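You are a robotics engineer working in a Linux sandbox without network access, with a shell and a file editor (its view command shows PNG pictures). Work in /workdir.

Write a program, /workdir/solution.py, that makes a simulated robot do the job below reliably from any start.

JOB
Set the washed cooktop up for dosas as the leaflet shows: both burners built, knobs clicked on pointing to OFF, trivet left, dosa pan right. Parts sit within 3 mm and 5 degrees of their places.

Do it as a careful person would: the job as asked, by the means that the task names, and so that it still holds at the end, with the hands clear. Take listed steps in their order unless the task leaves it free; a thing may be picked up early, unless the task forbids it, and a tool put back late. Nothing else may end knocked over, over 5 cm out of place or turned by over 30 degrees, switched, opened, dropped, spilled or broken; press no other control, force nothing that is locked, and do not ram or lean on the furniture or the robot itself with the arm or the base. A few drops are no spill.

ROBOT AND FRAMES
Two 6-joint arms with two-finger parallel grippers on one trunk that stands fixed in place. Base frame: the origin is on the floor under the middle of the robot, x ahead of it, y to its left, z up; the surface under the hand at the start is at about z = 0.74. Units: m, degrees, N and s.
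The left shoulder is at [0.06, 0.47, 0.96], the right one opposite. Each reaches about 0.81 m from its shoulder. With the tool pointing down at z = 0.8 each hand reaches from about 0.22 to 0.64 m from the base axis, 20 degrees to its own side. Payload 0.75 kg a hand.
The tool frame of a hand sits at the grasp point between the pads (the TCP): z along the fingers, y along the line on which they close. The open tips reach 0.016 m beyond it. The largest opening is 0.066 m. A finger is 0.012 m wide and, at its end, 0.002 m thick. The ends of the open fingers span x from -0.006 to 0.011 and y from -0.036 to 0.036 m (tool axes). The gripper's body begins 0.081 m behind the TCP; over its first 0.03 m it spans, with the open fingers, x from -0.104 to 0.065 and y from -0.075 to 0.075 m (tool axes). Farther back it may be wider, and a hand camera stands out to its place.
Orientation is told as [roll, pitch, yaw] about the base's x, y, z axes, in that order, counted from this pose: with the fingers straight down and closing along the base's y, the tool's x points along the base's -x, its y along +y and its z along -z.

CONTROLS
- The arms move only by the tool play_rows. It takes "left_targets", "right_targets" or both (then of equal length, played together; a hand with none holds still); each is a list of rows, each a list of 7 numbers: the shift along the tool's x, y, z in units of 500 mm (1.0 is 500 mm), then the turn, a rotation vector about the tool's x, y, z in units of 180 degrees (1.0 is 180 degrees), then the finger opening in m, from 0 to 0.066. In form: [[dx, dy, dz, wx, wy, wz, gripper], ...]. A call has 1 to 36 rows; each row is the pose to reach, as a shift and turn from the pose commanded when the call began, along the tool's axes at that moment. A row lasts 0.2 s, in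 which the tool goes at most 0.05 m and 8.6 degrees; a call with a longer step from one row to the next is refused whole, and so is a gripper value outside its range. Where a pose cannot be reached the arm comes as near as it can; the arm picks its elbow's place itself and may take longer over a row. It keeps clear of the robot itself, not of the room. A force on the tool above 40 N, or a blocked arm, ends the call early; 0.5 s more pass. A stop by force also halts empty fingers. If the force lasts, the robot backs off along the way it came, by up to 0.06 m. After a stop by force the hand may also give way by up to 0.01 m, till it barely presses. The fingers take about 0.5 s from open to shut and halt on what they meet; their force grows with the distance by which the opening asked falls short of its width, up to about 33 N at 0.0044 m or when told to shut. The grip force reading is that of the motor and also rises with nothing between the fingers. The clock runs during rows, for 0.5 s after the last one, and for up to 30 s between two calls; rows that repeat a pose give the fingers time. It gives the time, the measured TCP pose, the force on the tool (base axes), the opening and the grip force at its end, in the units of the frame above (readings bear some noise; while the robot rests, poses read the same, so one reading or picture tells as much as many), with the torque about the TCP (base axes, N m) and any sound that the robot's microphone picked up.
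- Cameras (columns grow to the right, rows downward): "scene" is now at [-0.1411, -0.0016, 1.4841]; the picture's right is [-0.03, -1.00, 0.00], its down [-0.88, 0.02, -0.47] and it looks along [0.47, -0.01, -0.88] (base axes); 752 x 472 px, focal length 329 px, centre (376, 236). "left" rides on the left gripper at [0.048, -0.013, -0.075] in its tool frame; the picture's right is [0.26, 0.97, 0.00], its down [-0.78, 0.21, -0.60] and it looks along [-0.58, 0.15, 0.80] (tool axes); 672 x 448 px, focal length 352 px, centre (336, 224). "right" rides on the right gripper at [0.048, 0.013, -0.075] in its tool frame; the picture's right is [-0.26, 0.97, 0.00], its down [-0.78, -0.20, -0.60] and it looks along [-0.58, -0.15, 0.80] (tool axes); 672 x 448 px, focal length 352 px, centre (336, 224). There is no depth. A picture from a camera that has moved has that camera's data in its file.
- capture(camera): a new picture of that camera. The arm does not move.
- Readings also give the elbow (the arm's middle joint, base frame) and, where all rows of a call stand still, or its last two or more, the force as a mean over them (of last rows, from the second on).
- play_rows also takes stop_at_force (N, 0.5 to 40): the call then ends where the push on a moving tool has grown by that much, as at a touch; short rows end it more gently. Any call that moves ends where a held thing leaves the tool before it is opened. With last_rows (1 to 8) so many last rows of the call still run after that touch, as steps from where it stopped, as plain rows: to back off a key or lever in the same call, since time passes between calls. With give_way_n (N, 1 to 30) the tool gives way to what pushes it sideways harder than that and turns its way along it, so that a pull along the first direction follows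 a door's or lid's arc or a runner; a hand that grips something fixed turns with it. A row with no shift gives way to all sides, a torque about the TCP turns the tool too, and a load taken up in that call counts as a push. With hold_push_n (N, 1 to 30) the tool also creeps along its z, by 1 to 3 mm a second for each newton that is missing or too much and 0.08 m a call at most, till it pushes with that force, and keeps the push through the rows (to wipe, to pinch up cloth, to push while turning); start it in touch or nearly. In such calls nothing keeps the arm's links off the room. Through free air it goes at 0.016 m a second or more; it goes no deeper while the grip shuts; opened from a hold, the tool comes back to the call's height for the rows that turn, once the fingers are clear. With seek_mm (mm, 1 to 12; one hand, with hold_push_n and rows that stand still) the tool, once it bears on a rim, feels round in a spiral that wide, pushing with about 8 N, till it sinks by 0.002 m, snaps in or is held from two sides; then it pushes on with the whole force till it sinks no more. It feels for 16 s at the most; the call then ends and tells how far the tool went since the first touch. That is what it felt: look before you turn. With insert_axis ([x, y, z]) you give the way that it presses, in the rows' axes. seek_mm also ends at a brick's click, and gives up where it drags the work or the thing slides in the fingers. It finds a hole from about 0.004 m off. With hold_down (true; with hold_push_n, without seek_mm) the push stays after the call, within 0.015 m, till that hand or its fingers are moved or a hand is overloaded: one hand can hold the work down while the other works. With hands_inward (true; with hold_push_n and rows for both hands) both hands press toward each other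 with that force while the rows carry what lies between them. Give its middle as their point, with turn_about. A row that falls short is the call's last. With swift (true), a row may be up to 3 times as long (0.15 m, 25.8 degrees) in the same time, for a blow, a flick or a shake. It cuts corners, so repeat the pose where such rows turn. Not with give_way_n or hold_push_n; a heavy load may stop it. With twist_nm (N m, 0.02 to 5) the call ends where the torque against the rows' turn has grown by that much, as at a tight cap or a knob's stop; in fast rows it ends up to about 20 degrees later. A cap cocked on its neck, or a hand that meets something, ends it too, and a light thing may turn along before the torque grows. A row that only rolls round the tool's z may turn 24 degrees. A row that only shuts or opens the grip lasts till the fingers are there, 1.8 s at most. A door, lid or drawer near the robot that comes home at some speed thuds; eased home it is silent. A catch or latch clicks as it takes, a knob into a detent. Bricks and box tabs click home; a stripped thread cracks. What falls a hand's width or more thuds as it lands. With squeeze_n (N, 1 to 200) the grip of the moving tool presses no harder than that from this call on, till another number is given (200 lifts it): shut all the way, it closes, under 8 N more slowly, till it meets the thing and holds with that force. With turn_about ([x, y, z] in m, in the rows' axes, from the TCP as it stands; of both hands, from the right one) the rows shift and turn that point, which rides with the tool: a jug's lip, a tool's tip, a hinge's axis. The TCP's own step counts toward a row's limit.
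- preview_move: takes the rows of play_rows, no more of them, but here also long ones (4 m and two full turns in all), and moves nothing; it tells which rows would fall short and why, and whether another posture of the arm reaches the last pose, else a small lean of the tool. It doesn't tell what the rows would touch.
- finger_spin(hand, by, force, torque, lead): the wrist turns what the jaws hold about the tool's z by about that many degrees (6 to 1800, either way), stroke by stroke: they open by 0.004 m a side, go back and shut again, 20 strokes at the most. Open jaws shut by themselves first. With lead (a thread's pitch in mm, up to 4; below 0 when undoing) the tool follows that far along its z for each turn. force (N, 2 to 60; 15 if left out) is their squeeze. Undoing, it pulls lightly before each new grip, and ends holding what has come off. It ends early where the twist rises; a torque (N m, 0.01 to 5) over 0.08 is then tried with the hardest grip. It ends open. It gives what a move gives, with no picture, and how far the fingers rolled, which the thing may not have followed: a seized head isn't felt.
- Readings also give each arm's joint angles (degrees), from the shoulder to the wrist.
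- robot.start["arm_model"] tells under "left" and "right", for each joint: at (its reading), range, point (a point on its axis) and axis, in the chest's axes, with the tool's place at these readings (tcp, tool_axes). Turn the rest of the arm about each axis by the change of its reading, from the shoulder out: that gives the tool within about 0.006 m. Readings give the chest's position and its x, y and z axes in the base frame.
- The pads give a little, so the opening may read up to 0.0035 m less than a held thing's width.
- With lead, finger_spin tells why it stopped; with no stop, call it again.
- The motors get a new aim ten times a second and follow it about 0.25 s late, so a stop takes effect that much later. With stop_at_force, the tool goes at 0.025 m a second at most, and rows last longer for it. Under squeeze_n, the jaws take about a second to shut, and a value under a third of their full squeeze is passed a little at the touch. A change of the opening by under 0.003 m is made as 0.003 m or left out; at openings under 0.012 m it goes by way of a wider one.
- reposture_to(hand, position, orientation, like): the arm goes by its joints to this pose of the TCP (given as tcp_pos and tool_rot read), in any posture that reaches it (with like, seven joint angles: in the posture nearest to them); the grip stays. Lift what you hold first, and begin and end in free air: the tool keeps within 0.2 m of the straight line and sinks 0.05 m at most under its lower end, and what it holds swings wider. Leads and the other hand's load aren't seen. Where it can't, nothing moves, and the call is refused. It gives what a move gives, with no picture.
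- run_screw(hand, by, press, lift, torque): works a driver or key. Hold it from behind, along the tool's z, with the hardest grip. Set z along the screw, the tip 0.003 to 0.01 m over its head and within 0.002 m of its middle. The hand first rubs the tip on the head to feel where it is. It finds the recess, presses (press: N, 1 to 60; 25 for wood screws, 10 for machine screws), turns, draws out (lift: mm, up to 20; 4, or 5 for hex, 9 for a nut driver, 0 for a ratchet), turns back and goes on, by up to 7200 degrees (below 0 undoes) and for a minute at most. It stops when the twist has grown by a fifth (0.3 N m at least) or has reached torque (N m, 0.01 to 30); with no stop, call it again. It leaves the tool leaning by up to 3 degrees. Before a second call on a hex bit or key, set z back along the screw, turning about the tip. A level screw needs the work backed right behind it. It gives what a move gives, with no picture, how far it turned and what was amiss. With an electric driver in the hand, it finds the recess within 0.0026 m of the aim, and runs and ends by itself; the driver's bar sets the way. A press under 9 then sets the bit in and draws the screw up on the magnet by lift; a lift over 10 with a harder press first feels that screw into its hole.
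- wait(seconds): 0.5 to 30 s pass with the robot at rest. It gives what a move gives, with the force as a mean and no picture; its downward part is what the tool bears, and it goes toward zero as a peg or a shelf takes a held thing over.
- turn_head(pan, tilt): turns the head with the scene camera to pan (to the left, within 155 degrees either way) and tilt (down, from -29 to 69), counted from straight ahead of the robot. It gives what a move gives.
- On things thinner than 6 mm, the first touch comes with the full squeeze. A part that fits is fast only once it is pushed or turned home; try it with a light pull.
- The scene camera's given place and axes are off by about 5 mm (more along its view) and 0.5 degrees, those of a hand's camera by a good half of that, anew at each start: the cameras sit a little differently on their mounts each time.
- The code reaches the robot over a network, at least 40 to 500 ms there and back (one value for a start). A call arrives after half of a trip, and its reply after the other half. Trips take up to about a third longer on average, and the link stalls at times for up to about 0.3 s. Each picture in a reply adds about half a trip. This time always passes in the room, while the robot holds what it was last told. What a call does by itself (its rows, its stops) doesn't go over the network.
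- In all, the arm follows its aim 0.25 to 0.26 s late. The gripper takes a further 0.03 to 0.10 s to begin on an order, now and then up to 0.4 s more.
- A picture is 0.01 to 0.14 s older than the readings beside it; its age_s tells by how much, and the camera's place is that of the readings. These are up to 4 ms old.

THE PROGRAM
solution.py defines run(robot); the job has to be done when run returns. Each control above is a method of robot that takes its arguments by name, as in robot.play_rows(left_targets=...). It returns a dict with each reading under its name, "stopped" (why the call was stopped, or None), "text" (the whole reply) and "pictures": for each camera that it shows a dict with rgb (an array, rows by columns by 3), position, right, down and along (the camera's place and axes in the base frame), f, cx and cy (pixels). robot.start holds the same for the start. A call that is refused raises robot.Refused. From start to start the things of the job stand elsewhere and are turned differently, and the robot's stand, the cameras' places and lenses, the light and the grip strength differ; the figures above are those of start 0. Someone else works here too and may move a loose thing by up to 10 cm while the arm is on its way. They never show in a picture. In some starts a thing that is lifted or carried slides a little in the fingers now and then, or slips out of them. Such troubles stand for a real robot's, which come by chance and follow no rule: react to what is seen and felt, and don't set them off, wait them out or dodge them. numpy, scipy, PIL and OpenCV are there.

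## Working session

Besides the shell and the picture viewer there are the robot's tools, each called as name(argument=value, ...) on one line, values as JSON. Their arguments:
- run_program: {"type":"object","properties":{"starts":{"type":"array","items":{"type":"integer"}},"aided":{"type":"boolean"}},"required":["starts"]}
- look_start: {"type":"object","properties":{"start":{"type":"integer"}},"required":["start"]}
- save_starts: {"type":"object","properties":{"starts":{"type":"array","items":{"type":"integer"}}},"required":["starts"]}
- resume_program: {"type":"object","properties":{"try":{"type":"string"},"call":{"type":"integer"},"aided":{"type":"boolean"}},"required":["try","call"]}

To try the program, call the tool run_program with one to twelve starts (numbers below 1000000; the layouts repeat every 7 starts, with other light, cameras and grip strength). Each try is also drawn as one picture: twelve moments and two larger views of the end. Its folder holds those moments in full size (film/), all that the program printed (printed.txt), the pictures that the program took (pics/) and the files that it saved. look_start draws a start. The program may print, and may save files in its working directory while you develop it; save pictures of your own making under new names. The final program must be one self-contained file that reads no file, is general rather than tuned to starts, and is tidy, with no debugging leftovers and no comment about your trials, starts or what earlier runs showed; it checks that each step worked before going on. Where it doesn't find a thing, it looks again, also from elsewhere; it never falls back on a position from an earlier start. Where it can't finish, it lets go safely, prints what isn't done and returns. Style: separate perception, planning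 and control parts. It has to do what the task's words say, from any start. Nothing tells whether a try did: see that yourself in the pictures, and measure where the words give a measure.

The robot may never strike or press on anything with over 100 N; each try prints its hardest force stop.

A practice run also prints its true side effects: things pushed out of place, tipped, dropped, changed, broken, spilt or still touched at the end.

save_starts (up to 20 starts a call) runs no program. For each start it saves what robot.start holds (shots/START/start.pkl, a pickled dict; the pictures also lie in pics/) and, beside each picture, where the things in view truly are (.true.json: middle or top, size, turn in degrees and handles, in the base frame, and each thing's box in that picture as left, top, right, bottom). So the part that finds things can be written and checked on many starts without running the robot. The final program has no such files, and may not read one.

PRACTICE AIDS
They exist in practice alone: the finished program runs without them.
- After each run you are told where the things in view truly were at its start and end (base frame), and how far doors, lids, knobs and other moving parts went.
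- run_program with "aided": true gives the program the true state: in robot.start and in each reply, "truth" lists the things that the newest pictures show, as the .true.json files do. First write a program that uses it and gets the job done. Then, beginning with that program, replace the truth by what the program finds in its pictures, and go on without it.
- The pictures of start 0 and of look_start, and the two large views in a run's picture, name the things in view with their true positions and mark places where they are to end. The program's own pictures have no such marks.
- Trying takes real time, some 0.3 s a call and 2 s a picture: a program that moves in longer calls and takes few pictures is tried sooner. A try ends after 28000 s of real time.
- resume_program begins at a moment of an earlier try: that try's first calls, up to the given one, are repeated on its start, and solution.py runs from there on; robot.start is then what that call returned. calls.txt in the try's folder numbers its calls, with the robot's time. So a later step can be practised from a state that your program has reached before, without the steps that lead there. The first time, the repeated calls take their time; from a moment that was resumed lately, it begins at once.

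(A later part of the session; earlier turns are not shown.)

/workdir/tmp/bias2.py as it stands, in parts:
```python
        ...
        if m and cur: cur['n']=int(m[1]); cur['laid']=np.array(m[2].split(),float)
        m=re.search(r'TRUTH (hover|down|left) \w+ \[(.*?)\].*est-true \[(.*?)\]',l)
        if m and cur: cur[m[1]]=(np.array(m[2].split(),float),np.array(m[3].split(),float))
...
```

View /workdir/runs/077_start61/film.png

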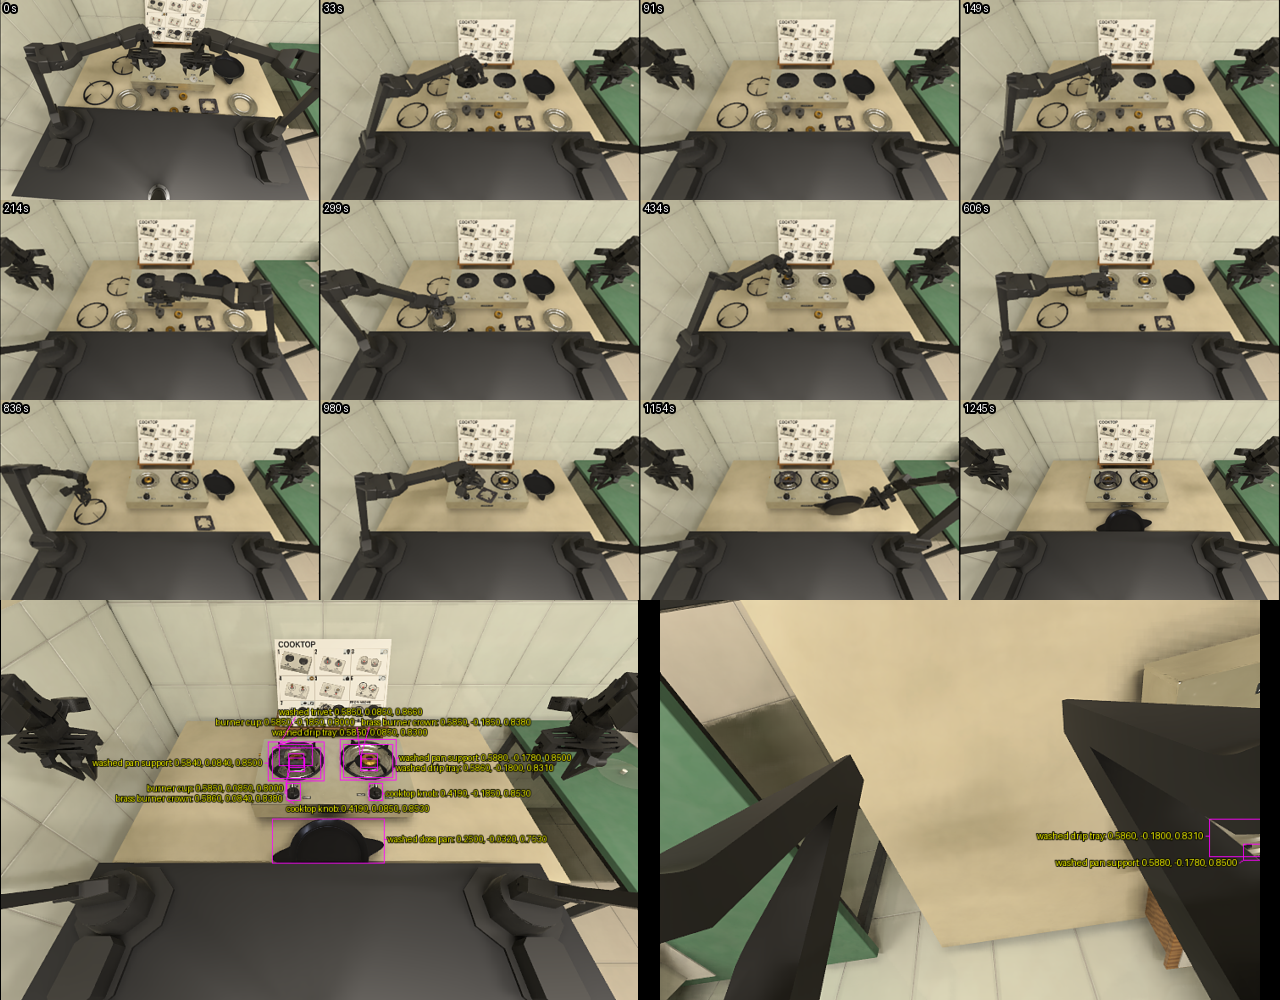

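```bash
cd /workdir; cat tmp/calls.py; python3 tmp/calls.py 077_start61 417 431 | cut -c1-330
```

```text
import pickle,sys,glob,numpy as np
np.set_printoptions(suppress=True,linewidth=220,precision=1)
L=pickle.load(open(glob.glob('/workdir/runs/'+sys.argv[1]+'*')[0]+'/log.pkl','rb'))
base=int(sys.argv[4]) if len(sys.argv)>4 else 0
for n in range(int(sys.argv[2]),int(sys.argv[3])+1):
    name,k,r=L[n-1-base]
    if 'left_tcp_pos' not in r or name=='capture': continue
    print(n,name,len(k.get('left_targets',k.get('right_targets',[]))),*[f"{h[0].upper()} {np.array(r[h+'_tcp_pos'])*1000} F{r[h+'_contact_force']} q{np.delete(r[h+'_joint angles'],2)}" for h in ('left','right')],(r['stopped'] or '')[:20])
417 play_rows 10 L [295.  -57.2 931.9] F[-3.8, 4.2, -1.2] q[ 50.5  36.8  76.2  61.   62.  -89.5] R [ 322.3 -315.4  846.2] F[-0.8, -5.1, 5.8] q[ 11.5   5.1 136.3  45.8  43.8  53.8] 
418 play_rows 4 L [292.7 -57.2 931.5] F[-1.9, 2.9, -0.7] q[ 50.7  36.8  76.1  60.6  62.3 -89.7] R [ 322.4 -314.8  846.1] F[1.0, -4.6, 3.6] q[ 11.6   5.2 136.2  45.9  43.8  53.6] 
419 play_rows 5 L [291.3 -57.5 931.6] F[-0.9, 0.2, -5.2] q[ 50.8  36.8  76.2  60.7  62.4 -90.1] R [ 323.6 -314.7  846.3] F[-0.2, -0.1, -2.6] q[ 11.6   5.2 136.2  46.1  43.6  52.9] 
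420 play_rows 5 L [290.4 -57.9 932. ] F[1.8, -2.0, -8.0] q[ 50.8  36.8  76.1  60.8  62.6 -90. ] R [ 323.9 -314.4  846.5] F[-0.8, 0.3, -4.0] q[ 11.7   5.2 136.1  46.1  43.6  52.8] 
421 play_rows 5 L [288.9 -58.  933.4] F[-3.4, 4.5, -10.0] q[ 50.8  36.8  76.1  61.2  63.  -89.8] R [ 323.9 -314.   847. ] F[-0.6, -0.8, -5.1] q[ 11.7   5.1 136.1  46.2  43.6  52.6] 
422 play_rows 30 L [ 270.2  -57.4 1075.4] F[1.8, 0.4, -9.7] q[ 55.9  22.3  69.1  43.   63.5 -71.5] R [ 330.4 -310.9 1007.4] F[-2.0, 0.1, -3.4] q[ 13.7 -20.4 127.4  32.7  57.2  69.1] 
424 play_rows 36 L [ 367.8  -85.9 1019.5] F[0.5, -0.2, 1.0] q[ 57.5  29.6  66.2  17.1  41.6 -78. ] R [ 471.7 -330.1  973.1] F[1.4, -0.2, -2.5] q[  5.2  -1.8 127.8  81.8  31.1  -4.8] stopped in row 29 (l
425 reposture_to 0 L [ 369.3  -88.2 1030.2] F[3.5, -2.6, -3.3] q[ 57.6  29.1  65.7  16.9  41.  -78. ] R [ 471.5 -330.3  972.8] F[-0.3, -0.7, -2.0] q[  5.2  -1.8 127.8  81.7  31.1  -4.8] 
426 reposture_to 0 L [ 369.4  -88.4 1032. ] F[0.6, -0.9, -3.8] q[ 57.6  29.1  65.6  16.9  40.9 -78. ] R [ 471.6 -330.2  973. ] F[-0.3, -2.2, -4.5] q[  5.2  -1.8 127.8  81.7  31.1  -5.4] 
427 play_rows 24 L [ 369.1  -88.7 1034.2] F[0.0, 1.4, -0.4] q[ 57.7  29.   65.4  16.8  40.9 -77.9] R [ 497.6 -339.7  861. ] F[-2.4, -3.8, 5.8] q[  3.3  21.2 131.9 130.3  43.5 -61.9] stopped in row 21 (r
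428 reposture_to 0 L [ 369.   -88.8 1034.2] F[0.1, 0.3, 0.3] q[ 57.7  29.   65.4  16.8  40.9 -77.9] R [ 502.7 -342.4  870.5] F[-2.2, -3.7, 0.1] q[  2.7  20.8 131.6 130.9  44.7 -62.5] 
429 play_rows 4 L [ 369.2  -88.7 1034.1] F[-0.5, 2.0, -0.9] q[ 57.7  29.   65.4  16.7  40.9 -77.9] R [ 503.3 -342.8  871.3] F[-2.3, -2.8, 1.5] q[  2.7  20.7 131.6 130.9  44.8 -62.5] 
430 play_rows 12 L [ 360.7  -56.9 1055.7] F[1.2, -2.7, 1.7] q[ 56.6  22.2  71.7  16.6  42.7 -78.3] R [ 503.7 -342.6  871.9] F[-1.4, -3.2, 1.1] q[  2.7  20.7 131.5 130.9  44.8 -62.6] 
431 play_rows 4 L [ 360.7  -56.9 1055.7] F[2.1, -2.7, 0.2] q[ 56.6  22.2  71.7  16.6  42.6 -78.3] R [ 503.8 -343.1  872.9] F[-1.1, -0.8, -0.9] q[  2.5  20.5 131.4 130.3  44.6 -62.6] 
```

```bash
cd /workdir; for d in runs/07[237]_*; do echo "$(basename $d) $(grep -h 'rim gap' $d/log.txt | awk '{print $NF}' | tr '\n' ' ') | $(grep -h 'borne left' $d/log.txt | head -3| awk '{print $5}' | tr '\n' ' ') | $(grep -h 'TRUTH join' $d/log.txt | head -1 | sed 's/.*est-true//')"; done; cat dev/p9_arm.py
```

```text
072_start37 4.3 4.5 5.8  | 4.7 4.7 4.5  |  [-0.7  -1.94  1.53] dyaw 7.53 lean 79.7
072_start38 4.6 4.6 7.2  | 5 5.8 5.9  |  [-1.45 -6.4   1.75] dyaw 8.42 lean 78.5
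072_start39 4.6 4.6 4.6 5.9  | 5 5.3 5  |  [2.82 1.77 1.53] dyaw 6.87 lean 79.6
072_start40 4.4 4.4 5.5  | 4.4 4.7 4.4  |  [ 1.95 -1.84 -3.04] dyaw 5.26 lean 80.4
072_start41 4.5 4.5 4.5 6 6.6  | 4.8 4.8 4.8  |  [1.01 0.57 0.22] dyaw 6.64 lean 78.9
072_start42 4.6 4.5 4.6 6.2  | 4.8 4.8 4.6  |  [10.02 -0.11  0.84] dyaw 6.87 lean 78.5
072_start43 4.6 4.5 5.8 6.7  | 4.6 4.6 4.6  |  [-2.87 -0.72  2.59] dyaw 5.92 lean 79.1
072_start44 4.6 4.6 4.6 5.8  | 4.6 4.6 4.3  |  [-1.5  -0.88  1.3 ] dyaw 7.84 lean 83
073_start45  |  | 
073_start46 4.5 4.5 4.5 6.3  | 4.5 4.5 4.2  |  [0.96 1.04 1.88] dyaw 7.33 lean 79.6
073_start47 4.7 4.7 5.9  | 4.3 4.7 4.3  |  [ 1.73 -0.21  0.89] dyaw 6.34 lean 79.7
073_start48 4.4 4.4 4.4 5.6  | 4.8 4.8 4.4  |  [-0.59  2.48  0.57] dyaw 8.07 lean 79.4
073_start49 4.3 4.3 4.3 5.8  | 4.7 4.3 4.3  |  [10.57  0.8   0.64] dyaw 6.99 lean 79.2
073_start50  |  | 
073_start51 4.6 4.6 6  | 4.6 4.6 4.6  |  [ 0.34 -1.48  0.92] dyaw 7.43 lean 79.5
073_start52 4.3 4.7 5.8  | 4.7 4.7 4.3  |  [-1.68 -0.67  0.87] dyaw 7.6 lean 80.2
073_start53 3.9 3.9 4.6 4.6 5.7  | 4.8 4.8 4.6  |  [0.12 2.39 2.12] dyaw 7.15 lean 79.4
073_start54 4.6 4.6 6.7  | 4.8 5.3 5.1  |  [ 1.84 -1.97  1.4 ] dyaw 7.24 lean 78.6
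073_start55 4.4 4.4 4.4 5.8  | 4.4 4.4 4.4  |  [1.03 2.52 0.7 ] dyaw 7.66 lean 79.3
073_start56  |  | 
077_start57 4.5 4.5 5.6 6.6  | 4.6 4.6 4.6  |  [-2.25 -0.34  0.8 ] dyaw 8.98 lean 82.8
077_start58  |  | 
077_start59 4.4 4.4 5.9  | 4.6 4.4 4.4  |  [-1.01  0.8   0.86] dyaw 7.67 lean 79.5
077_start60 4.5 4.5 4.5 6  | 5 4.7 4.5  |  [1.76 2.23 2.04] dyaw 7.54 lean 79.9
077_start61 4.5 4.5 5.6  | 7  |  [3.75 4.06 0.15] dyaw 6.35 lean 79
077_start62 4.5 4.5 4.6 5.7  | 5 5.2 4.7  |  [1.31 5.21 0.77] dyaw 7.76 lean 85.4
077_start63 4.7 4.7 4.7 5.9  | 4.3 4.3 4.3  |  [ 9.33 -0.6   0.9 ] dyaw 7.53 lean 79.2
077_start64 4.6 4.6 4.6 6 6.6  | 4.8 4.9 4.8  |  [-3.09 -1.87  1.57] dyaw 6.45 lean 79.6
077_start65 4.5 4.5 5.7  | 5.3 5.3 4.6  |  [-0.94  3.6  -0.14] dyaw 5.57 lean 79.7
077_start66 4.6 4.6 5.7 6.2  | 5.1 5.1 5.1  |  [-0.29  3.81 -0.56] dyaw 6.95 lean 79.8
077_start67 4.4 4.4 4.4 6  | 4.4 4.4 4.4  |  [0.96 1.29 2.01] dyaw 7.29 lean 79.5
077_start68 4.4 4.4 5.9  | 4.4 4.4 4.4  |  [1.34 0.4  0.04] dyaw 6.09 lean 79.3
from p8b_pan import *  #dev

# ======================================================================================
# Control 1: moving the soft arms.
# ======================================================================================

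JOINT_STIFFNESS = np.array([0.75, 4.6, 4.0, 0.6, 1.1, 0.18])  # N m a degree
LOAD_FRICTION = np.array([0, 0.44, 0.44, 0, 0, 0])  # of what a load adds to the torque
STILL = np.array([0.07, 0.1, 0.12, 0.06, 0.06, 0.15])  # degrees; a joint that has less to go is left at rest
STRETCHED = 68  # degrees at the elbow
FAST, CARRY, SLOW, CREEP = 0.035, 0.026, 0.010, 0.004  # m a row


class Setback(Exception):
    """A step didn't go as planned; it may be tried again."""


class Impasse(Exception):
    """The job can't go on."""


class Link:
    """The robot's controls, with the newest readings and the sounds that were heard."""

    def __init__(self, robot):
        self.robot, self.readings, self.sounds = robot, robot.start, ""

    def call(self, control, **arguments):
        try:
            reply = getattr(self.robot, control)(**arguments)
        except self.robot.Refused as refusal:
            log("REFUSED", control, refusal)  #dev
            raise Setback(str(refusal)) from refusal
        log_call(control, arguments, reply)  #dev
        self.sounds += str(reply.get("heard", ""))
        if "left_tcp_pos" in reply:
            self.readings = reply
        return reply

    def capture(self, camera):
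        return Picture(self.call("capture", camera=camera)["pictures"][camera])


class Arm:
    """Leads each joint's aim ahead of where it is to be, by its sag and its friction."""

    def __init__(self, link, hand):
        self.link, self.hand, self.name = link, hand, hand.name
        self.aim = read_tool(link.readings, self.name)
        self.opening = self.former_opening = self.first_gap = OPEN
        self.load = 0.0
        self.bias, self.extra_friction, self.last_ways = np.zeros((3, 6))

    @property
    def joints(self):
        return self.hand.linkage.joints(read_tool(self.link.readings, self.name))

    @property
    def tool(self):
        return self.hand.tool(self.joints)

    @property
    def gap(self):
        return self.link.readings[self.name + "_finger_gap"]

    def reposture(self, tool):
        angles = Rotation.from_matrix(tool[:3, :3] @ FINGERS_DOWN).as_euler("xyz", degrees=True)
        like = np.insert(self.hand.linkage.joints(tool), 2, 0)
        try:
            reply = self.link.call("reposture_to", hand=self.name, position=tool[:3, 3].tolist(),
                                   orientation=angles.tolist(), like=like.tolist())
            self.aim = read_tool(reply, self.name) if reply["stopped"] else tool
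        except Setback:
            self.aim = read_tool(self.link.readings, self.name)

    def halt(self):
        """After a stop the robot aims at a pose that it doesn't tell; this makes it aim where the arm is."""
        self.load = max(self.load, 0.0)
        self.reposture(self.hand.linkage.tool(self.joints + self.lead(self.joints, np.zeros(6))))

    def row(self, aim):
        return [*(difference(self.aim, aim) / np.repeat([0.5, np.pi], 3)).tolist(), self.opening]

    def yielding(self, joints, force):
        """How far the joints give under a force at the TCP."""
        return self.hand.linkage.jacobian(joints).T @ force / DEG / JOINT_STIFFNESS

    def lead(self, joints, ways):
        """How far the aim has to be ahead of joints that move these ways (1, -1, or 0 at rest). In a stretched arm
        the friction of shoulder or elbow would read as a large force, unless the other leans the same way."""
        if joints[ELBOW] < STRETCHED and self.load > 3:
            ways = np.where(ways == 0, 0.5 * np.r_[0, ways[ELBOW], ways[SHOULDER], 0, 0, 0], ways)
        give = self.yielding(joints, self.load * UP) if self.load else np.zeros(6)
        friction = joint_friction(joints) + self.extra_friction + (self.load > 0) * LOAD_FRICTION * np.abs(give)
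        return ways * friction - gravity_sag(joints) + self.bias + give

    def aims_along(self, path):
        """The aims that take the joints along a path. At the end they let up, so that the joints don't creep on."""
        ways, aims = np.zeros(6), []
        for index, joints in enumerate(path):
            ahead = path[index:] - joints
            moves = np.abs(ahead) > STILL
            ways = np.where(moves.any(0), np.sign(ahead[moves.argmax(0), range(6)]), ways)
            if index == 0:
                aims.append(joints + self.lead(joints, 0.6 * ways))
            aims.append(joints + self.lead(joints, ways))
        self.last_ways = ways
        aims += [aims[-1], aims[-1], path[-1] + self.lead(path[-1], 0 * ways)]
        return [self.hand.linkage.tool(aim) for aim in aims]

    def learn(self, wanted):
        """Takes what a free move fell short by, or a resting joint drifted by, into the next one."""
        short = wanted - self.joints
        short -= (self.last_ways == 0) * np.clip(short, -STILL, STILL)
        log("  short", wanted - self.joints, self.last_ways.astype(int), "bias", self.bias, "fr", self.extra_friction)  #dev
        self.bias = np.clip(self.bias + short - 0.8 * np.clip(short, -0.5, 0.5) * np.abs(self.last_ways), -2, 2)
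        self.extra_friction = np.clip(self.extra_friction + 0.1 * np.clip(short, -0.5, 0.5) * self.last_ways, -0.2, 0.4)

    def follow(self, legs, pace, **options):
        follow({self: legs}, pace, **options)

    def glide(self, target, pace, **options):
        self.follow([straight(self.hand, self.tool, target)], pace, **options)

    def settle(self, target, point=(0, 0, 0), tolerance=1.0 * MM, height_tolerance=4 * MM, tries=5):
        """Corrects until a point of the tool is at its place, by the nimble wrist alone where that will do."""
        allowed = np.array([tolerance, tolerance, height_tolerance, 1.5 * DEG, 1.5 * DEG, 0.7 * DEG])

        def miss(joints):
            tool = self.hand.tool(joints)
            return np.r_[apply(tool, point) - apply(target, point),
                         turn_vector(tool[:3, :3] @ target[:3, :3].T)] / allowed

        stuck = 0
        for _ in range(tries):
            joints = self.joints
            log("  settle", miss(joints) * allowed / U6)  #dev
            if norm(miss(joints)[:2]) < 1 and np.abs(miss(joints)).max() < 1:
                return
            goal = improved(joints, miss, [3, 4, 5])
            if np.abs(miss(goal)).max() < 0.75:
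                self.follow([np.array([joints, goal])], CREEP)
            else:
                self.glide(target, CREEP)
            stuck += norm((miss(self.joints) * allowed)[:3]) > max(4 * MM, 0.75 * norm((miss(joints) * allowed)[:3]))
            if stuck == 3:
                raise Setback("the hand is blocked")
        log("  settle gave up", miss(self.joints) * allowed / U6)  #dev

    def relax(self):
        """Stops pressing or bearing, and stays where it is."""
        self.load = 0.0
        self.glide(self.tool, CREEP, free=False)

    def set_opening(self, opening, rows=3, **options):
        self.former_opening, self.opening = self.opening or self.former_opening, float(np.clip(opening, 0, OPEN))
        play({self: [self.aim] * rows}, **options)
        self.first_gap = self.gap


def play(moves, **options):
    """Plays rows that take each arm through its aims, in calls of the allowed length. Tells why they stopped, if so."""
    steps, previous = [], [arm.aim for arm in moves]
    for aims in zip(*moves.values()):
        strides = [difference(first, last) for first, last in zip(previous, aims)]
        count = 1 + int(max(max(norm(stride[:3]) / 0.048, norm(stride[3:]) / (8.3 * DEG)) for stride in strides))
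        steps += [[first @ nudge(stride * (index + 1) / count) for first, stride in zip(previous, strides)]
                  for index in range(count)]
        previous = aims
    link = next(iter(moves)).link
    for first in range(0, len(steps), 36):
        chunks = dict(zip(moves, zip(*steps[first:first + 36])))
        rows = {arm.name + "_targets": [arm.row(aim) for aim in chunk] for arm, chunk in chunks.items()}
        reply = link.call("play_rows", **rows, **options)
        for arm, chunk in chunks.items():
            arm.aim = chunk[-1]
            if reply["stopped"] or "hold_push_n" in options:
                arm.halt()
        if reply["stopped"]:
            return reply["stopped"]
    return None


def paced(arms, legs, pace):
    """The joints of legs that these arms go together, one set a row, starting and ending gently."""
    lengths = []
    for arm, leg in zip(arms, legs):
        tools = [arm.hand.linkage.tool(joints) for joints in leg]
        steps = [difference(first, last) for first, last in zip(tools, tools[1:])]
        lengths.append([max(norm(step[:3]), 0.27 * norm(step[3:]), 1e-9) for step in steps])
    rows = np.r_[0, np.cumsum(np.max(lengths, axis=0))] / pace
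    count = int(np.ceil(rows[-1] + min(rows[-1], 2)))
    speeds = np.minimum(np.minimum(np.arange(count) + 1, count - np.arange(count)), 3)
    marks = np.cumsum(speeds) / speeds.sum() * rows[-1]
    return [np.array([np.interp(marks, rows, column) for column in leg.T]).T for leg in legs]


def follow(routes, pace, free=True, **options):
    """Moves each arm along its legs of joints. The move is `free` if nothing holds the hands back."""
    if any(leg is None for legs in routes.values() for leg in legs):
        raise Setback("a pose is out of reach")
    stages = [paced(routes, legs, pace) for legs in zip(*routes.values()) if np.ptp(legs, axis=1).max() > 0.01]
    paths = {arm: np.vstack([arm.joints] + [stage[index] for stage in stages]) for index, arm in enumerate(routes)}
    if stopped := play({arm: arm.aims_along(path) for arm, path in paths.items()}, **options):
        raise Setback(stopped)
    for arm, path in paths.items() if free else ():
        arm.learn(path[-1])
```

```bash
cd /workdir; cat dev/p4_shapes.py
```

```text
from p3_kinematics import *  #dev

# ======================================================================================
# Perception 2: the things of the job. Each has its origin in the middle of its foot.
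# `hulls` are convex pieces that cover it; `period` is the turn after which it looks the same.
# ======================================================================================


def rim_points(radius, height, count=16, centre=(0, 0), arc=(0, 360)):
    angle = np.linspace(*arc, count) * DEG
    return np.c_[centre[0] + radius * np.cos(angle), centre[1] + radius * np.sin(angle), np.full(count, height)]


def drum(*rims, count=21):
    """A convex hull round (radius, height) pairs in mm."""
    return np.vstack([rim_points(radius * MM, height * MM, count) for radius, height in rims])


def hoop(*rims):
    """Convex pieces of a ring whose section has these (radius, height) corners in mm."""
    return [np.vstack([rim_points(radius * MM, height * MM, 3, arc=(angle, angle + 20)) for radius, height in rims])
            for angle in range(0, 360, 20)]


def block(xs, ys, zs):
    return np.array([(x, y, z) for x in xs for y in ys for z in zs], float)


PLATFORM = block((-0.3, 0.185), (-0.62, 0.62), (0.835,))
ARM_BASES = [rim_points(0.11, 1.0, centre=(0.06, 0.47 * side)) for side in (-1, 1)]
CUP_ON_ITS_SIDE = pose((-0.038, 0, 0.01435), rot_y(73.1))


class Cooktop:
    """Its origin lies on the top, halfway between the burners; x points to the back."""
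    name, period, height, roughness, least_support = "cooktop", 360, 0.0, 0.0, 0.5
    ABOVE_TABLE = 0.0937
    BURNER_Y, DIAL_X, WELL_RADIUS = 0.135, -0.1657, 0.0834
    FRONT, BACK, HALF_WIDTH = -0.2047, 0.1258, 0.2698
    SOCKET_TOP, DIAL_TOP = -0.0428, 0.0019
    LABELS = ((0.037, 0.0), (0.0, 0.0459), (-0.012, -0.0449))
    hulls = [block((FRONT, BACK), (-HALF_WIDTH, HALF_WIDTH), (0,))]
    SURROUNDINGS = (block((0.18, 0.4), (-0.24, 0.24), (0.06,)), block((0.21, 0.4), (-0.24, 0.24), (0.32,)),
                    block((0.39, 0.6), (-1.2, 1.2), (0.6,)), block((0.073, 0.085), (0.27, 0.292), (-0.037,)))

    def __init__(self):
        lines = [rectangle(self.FRONT, self.BACK, -self.HALF_WIDTH, self.HALF_WIDTH, 0, 0, weight=0.25, step=3 * MM)]
        sockets = []
        for y in (-self.BURNER_Y, self.BURNER_Y):
            lines.append(circle(self.WELL_RADIUS, 0, 1, centre=(0, y), step=2 * MM))
            lines.append(circle(0.0265, self.DIAL_TOP, -1, centre=(self.DIAL_X, y), weight=0.5))
            for label_x, label_y in np.add(self.LABELS, (self.DIAL_X, y)):
                lines.append(rectangle(label_x - 0.0054, label_x + 0.0054, label_y - 0.0139, label_y + 0.0139,
                                       0.0002, 1))
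            sockets += [circle(radius, self.SOCKET_TOP, sign, centre=(0, y), weight=0.5)
                        for radius, sign in ((0.024, -1), (0.0184, 1))]
        self.top, self.sockets = Outline.join(lines), Outline.join(sockets)

    def outline(self, eye):
        points = self.sockets.points
        crossing = points + (eye - points) * -points[:, 2:] / (eye[2] - points[:, 2:])
        off_burner = np.hypot(crossing[:, 0], crossing[:, 1] - np.sign(points[:, 1]) * self.BURNER_Y)
        lines = [self.top, self.sockets[off_burner < self.WELL_RADIUS - 3 * MM]]
        for y in (-self.BURNER_Y, self.BURNER_Y):
            lines += flanks((0.0027, 0.003), (0.0027, 0.011), eye, -1, YELLOW, centre=(self.DIAL_X, y))
        return Outline.join(lines)


class Part:
    """A loose part. A search tries it at `scan_turns`; `least_support` of its outline has to show.
    Once it has been found, another turn of it has to fit better by `least_lead` to be believed.
    `askew` is the spread of its pose where it has fallen onto others."""
    period, roughness, scan_turns, least_support, least_lead = 0, 0.0, (0,), 0.45, 0.025
    askew = spread((0, 0, 5), (5, 5, 0))

    @property
    def guises(self):
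        """The ways in which it can come to rest, upright first."""
        return [self]

    @cached_property
    def height(self):
        return max(hull[:, 2].max() for hull in self.hulls)

    @cached_property
    def skin(self):
        return np.unique(np.vstack(self.hulls).round(5), axis=0)

    @cached_property
    def radius(self):
        return np.hypot(*self.skin[:, :2].T).max()


class Cup(Part):
    name = "burner cup"
    BODY = Lathe([(0, 0), (15, 0), (15, 30.2), (28.7, 45.1), (28.7, 64.7), (10.9, 64.7), (10.9, 69.8), (9.5, 72.2),
                  (0, 72.2)], rims=(1, 3, 4, 5, 6))
    BORE = circle(0.0078, 0.0722, 1)
    hulls = [drum((15, 0), (15, 30)), drum((15, 30), (29, 45), (29, 65)), drum((11, 65), (11, 72.5))]

    @property
    def guises(self):
        return [Cup(), ToppledCup()]

    def outline(self, eye):
        body = self.BODY.outline(eye, 0)
        return Outline.join([body, self.BORE]) if eye[2] > self.BORE.points[0, 2] else body


class ToppledCup(Cup):
    """A cup that lies on its side, its top toward +x."""
    period, scan_turns = 360, range(0, 360, 20)
    hulls = [apply(CUP_ON_ITS_SIDE, hull) for hull in Cup.hulls]

    def outline(self, eye):
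        return Cup().outline(apply(inverse(CUP_ON_ITS_SIDE), eye)).moved(CUP_ON_ITS_SIDE)


class Crown(Part):
    name, roughness = "burner crown", 0.6 * MM
    BODY = Lathe([(14, 0), (29, 0), (29, 8.2), (23.3, 15.8), (13.6, 15.8)], rims=range(5))
    hulls = [drum((29, 0), (29, 8.1), (23.2, 15.8))]

    def outline(self, eye):
        edges = self.BODY.outline(eye, -1, YELLOW, inner_weight=0.25)
        outer = edges[edges.channel == YELLOW]
        return Outline.join([edges, Outline.of(outer.points, outer.tangent, outer.out, 0)])


class Knob(Part):
    """Its pointer shows along x; glare on the fin can hide it."""
    name, period, scan_turns, least_lead = "knob", 360, range(0, 360, 30), 0.1
    SKIRT = Lathe([(0, 0), (21.5, 0), (20, 13.8), (8, 18.8), (0, 18.8)], rims=(1, 2))
    FIN = np.array([(20, -3.1), (20, 3.1), (0, 5.7), (-19.4, 5.2), (-19.4, -5.2), (0, -5.7)]) * MM
    TOP = 0.0323
    POINTER = rectangle(0.0037, 0.019, -0.0016, 0.0016, TOP, -1, weight=1.5, trim=0.3 * MM)
    hulls = [drum((22.4, 0), (21, 15)), np.vstack([np.c_[FIN, np.full(6, 0.015)], np.c_[FIN, np.full(6, TOP)]])]

    def outline(self, eye):
        skirt = self.SKIRT.outline(eye, 1, inner_weight=0)
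        crossing = skirt.points + (eye - skirt.points) * (0.022 - skirt.points[:, 2:]) / (eye[2] - skirt.points[:, 2:])
        behind_fin = (np.abs(crossing[:, :2]) < (0.028, 0.011)).all(1)
        fin = Outline.join(prism(self.FIN, 0.015, self.TOP, eye, 1))
        clear = ~self.SKIRT.pierced(fin.points, fin.points - eye) & (fin.points[:, 2] > 0.017)
        return Outline.join([skirt[~behind_fin & (skirt.weight > 0)], fin[clear], self.POINTER])


class Tray(Part):
    """Its shiny steps would match a leaning outline anywhere, so it is always taken to lie flat."""
    name, roughness, least_support, askew = "drip tray", 0.8 * MM, 0.3, spread((0, 0, 5), 0)
    HOLE, LIP_TOP = 0.048, 0.0015
    RIM, LIP = circle(0.0878, 0.0105, 0, step=1.5 * MM), circle(0.049, 0.0015, 0, step=1.5 * MM)
    hulls = hoop((46.5, 0), (46.5, 4), (89.5, 9), (86, 14))

    def outline(self, eye):
        edges = Outline.join([silhouette(self.RIM, 0.0017, 0.0017, eye, 1),
                              silhouette(self.LIP, 0.0024, 0.0024, eye, -1)])
        return Outline.join([edges, tinted(edges, 0, 0.5)])


class Support(Part):
    name, period = "pan support", 90
    RING = circle(0.096, 0.0026, 1, step=2 * MM)
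    PRONG = np.array([(44, 27.5), (66, 22.5), (84, 11.7), (89, 8), (98, 8), (98, 27.5), (96, 30.8), (45.7, 30.8)]) * MM
    PRONG_FRAMES = [pose(rotation=rot_z(angle) @ rot_x(90)) for angle in (0, 90, 180, 270)]
    hulls = hoop((90.4, 0), (90.4, 7), (102, 7), (102, 0)) + [
        apply(frame, [(r * MM, z * MM, side * MM) for r, z in ((44, 27), (44, 30.8), (98, 30.8), (98, 7), (89, 7))
                      for side in (-1, 1)]) for frame in PRONG_FRAMES]

    def outline(self, eye):
        lines = [silhouette(self.RING, 0.0056, 0.0038, eye, side) for side in (-1, 1)]
        for frame in self.PRONG_FRAMES:
            edges = Outline.join(prism(self.PRONG, -1.1 * MM, 1.1 * MM, apply(inverse(frame), eye), 1)).moved(frame)
            lines.append(edges[edges.points[:, 2] > 0.0125])
        return Outline.join(lines)


class Trivet(Part):
    """Its crossed prongs lie toward +y."""
    name, period, roughness, scan_turns, least_support = "trivet", 360, 1.0 * MM, range(0, 180, 9), 0.3
    OUTSIDE = Outline.join([chain(np.c_[side, (4.3, 4.3)] * MM, 1) for side in (
        ((48.4, -47), (48.4, 47)), ((52, 43), (-52, 43)), ((-48.4, 47), (-48.4, -47)), ((-52, -43), (52, -43)))])
    INSIDE = Outline.join([chain(np.c_[side, (4.3, 4.3)] * MM, 1) for side in (
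        ((47, -21), (47, 6)), ((14, 42.4), (-15, 42.4)), ((-48.4, 8), (-48.4, -20)), ((-27, -42.7), (26, -42.7)))])
    PRONGS = Outline.join([chain(np.c_[corners, np.full(len(corners), 7)] * MM, 1, trim=0.3 * MM) for corners in (
        ((-29.8, -31.1), (-19.7, -21.9), (-23.4, -16.2), (-38.2, -24.3)),
        ((38.4, -25.6), (22.4, -15.1), (15.5, -17.9), (28.5, -30.9)),
        ((-37.5, 10.5), (-34.2, 15.7), (-21, 22.3), (-17.9, 32.5)),
        ((16.9, 32.9), (19.7, 25.2), (18.2, 20.1), (20.8, 15.1), (26.1, 18.8), (34.4, 14), (38.9, 8.2)))])
    hulls = [block(xs, ys, (0, 9)) * MM for side in (-1, 1) for xs, ys in (
        ((39 * side, 57.5 * side), (-52, 0, 52)), ((-57.5, 0, 57.5), (34 * side, 52 * side)),
        ((17 * side, 40 * side), (15, 35)), ((17 * side, 40 * side), (-15, -35)))]

    def outline(self, eye):
        edges = Outline.join([silhouette(self.OUTSIDE, 0.0085, 0.0043, eye, 1),
                              silhouette(self.INSIDE, 0.0085, 0.0043, eye, -1), self.PRONGS])
        return Outline.join([edges, tinted(edges, 1)])


class Pan(Part):
    """Its ears lie along x."""
    name, period = "dosa pan", 180
    HALF_EAR = np.array([(121.3, -32, 19.7), (134.2, -26.5, 20.5), (149.3, -20.8, 21.4), (161.3, -14.9, 22.1),
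                         (169.2, -9.9, 22.7), (173.6, -3.8, 23)]) * MM
    EAR = np.vstack([HALF_EAR, HALF_EAR[::-1] * [1, -1, 1]])
    RIM = Outline.join([circle(0.1237, 0.0206, 1, step=2 * MM, arc=(18 + half, 162 + half)) for half in (0, 180)])
    EARS = Outline.join([chain(ear, 1, trim=0) for ear in (EAR, EAR * [-1, -1, 1])])
    hulls = [drum((100, 0), (125.5, 20.5), (123.5, 24), count=73)] + [
        np.vstack([ear + 3 * MM * UP, ear - 1.5 * MM * UP]) for ear in (EAR, EAR * [-1, 1, 1])]

    def outline(self, eye):
        return Outline.join([silhouette(self.RIM, 0.1 * MM, 0.8 * MM, eye, 1),
                             silhouette(self.EARS, 0.8 * MM, 1.5 * MM, eye, 1)])
```

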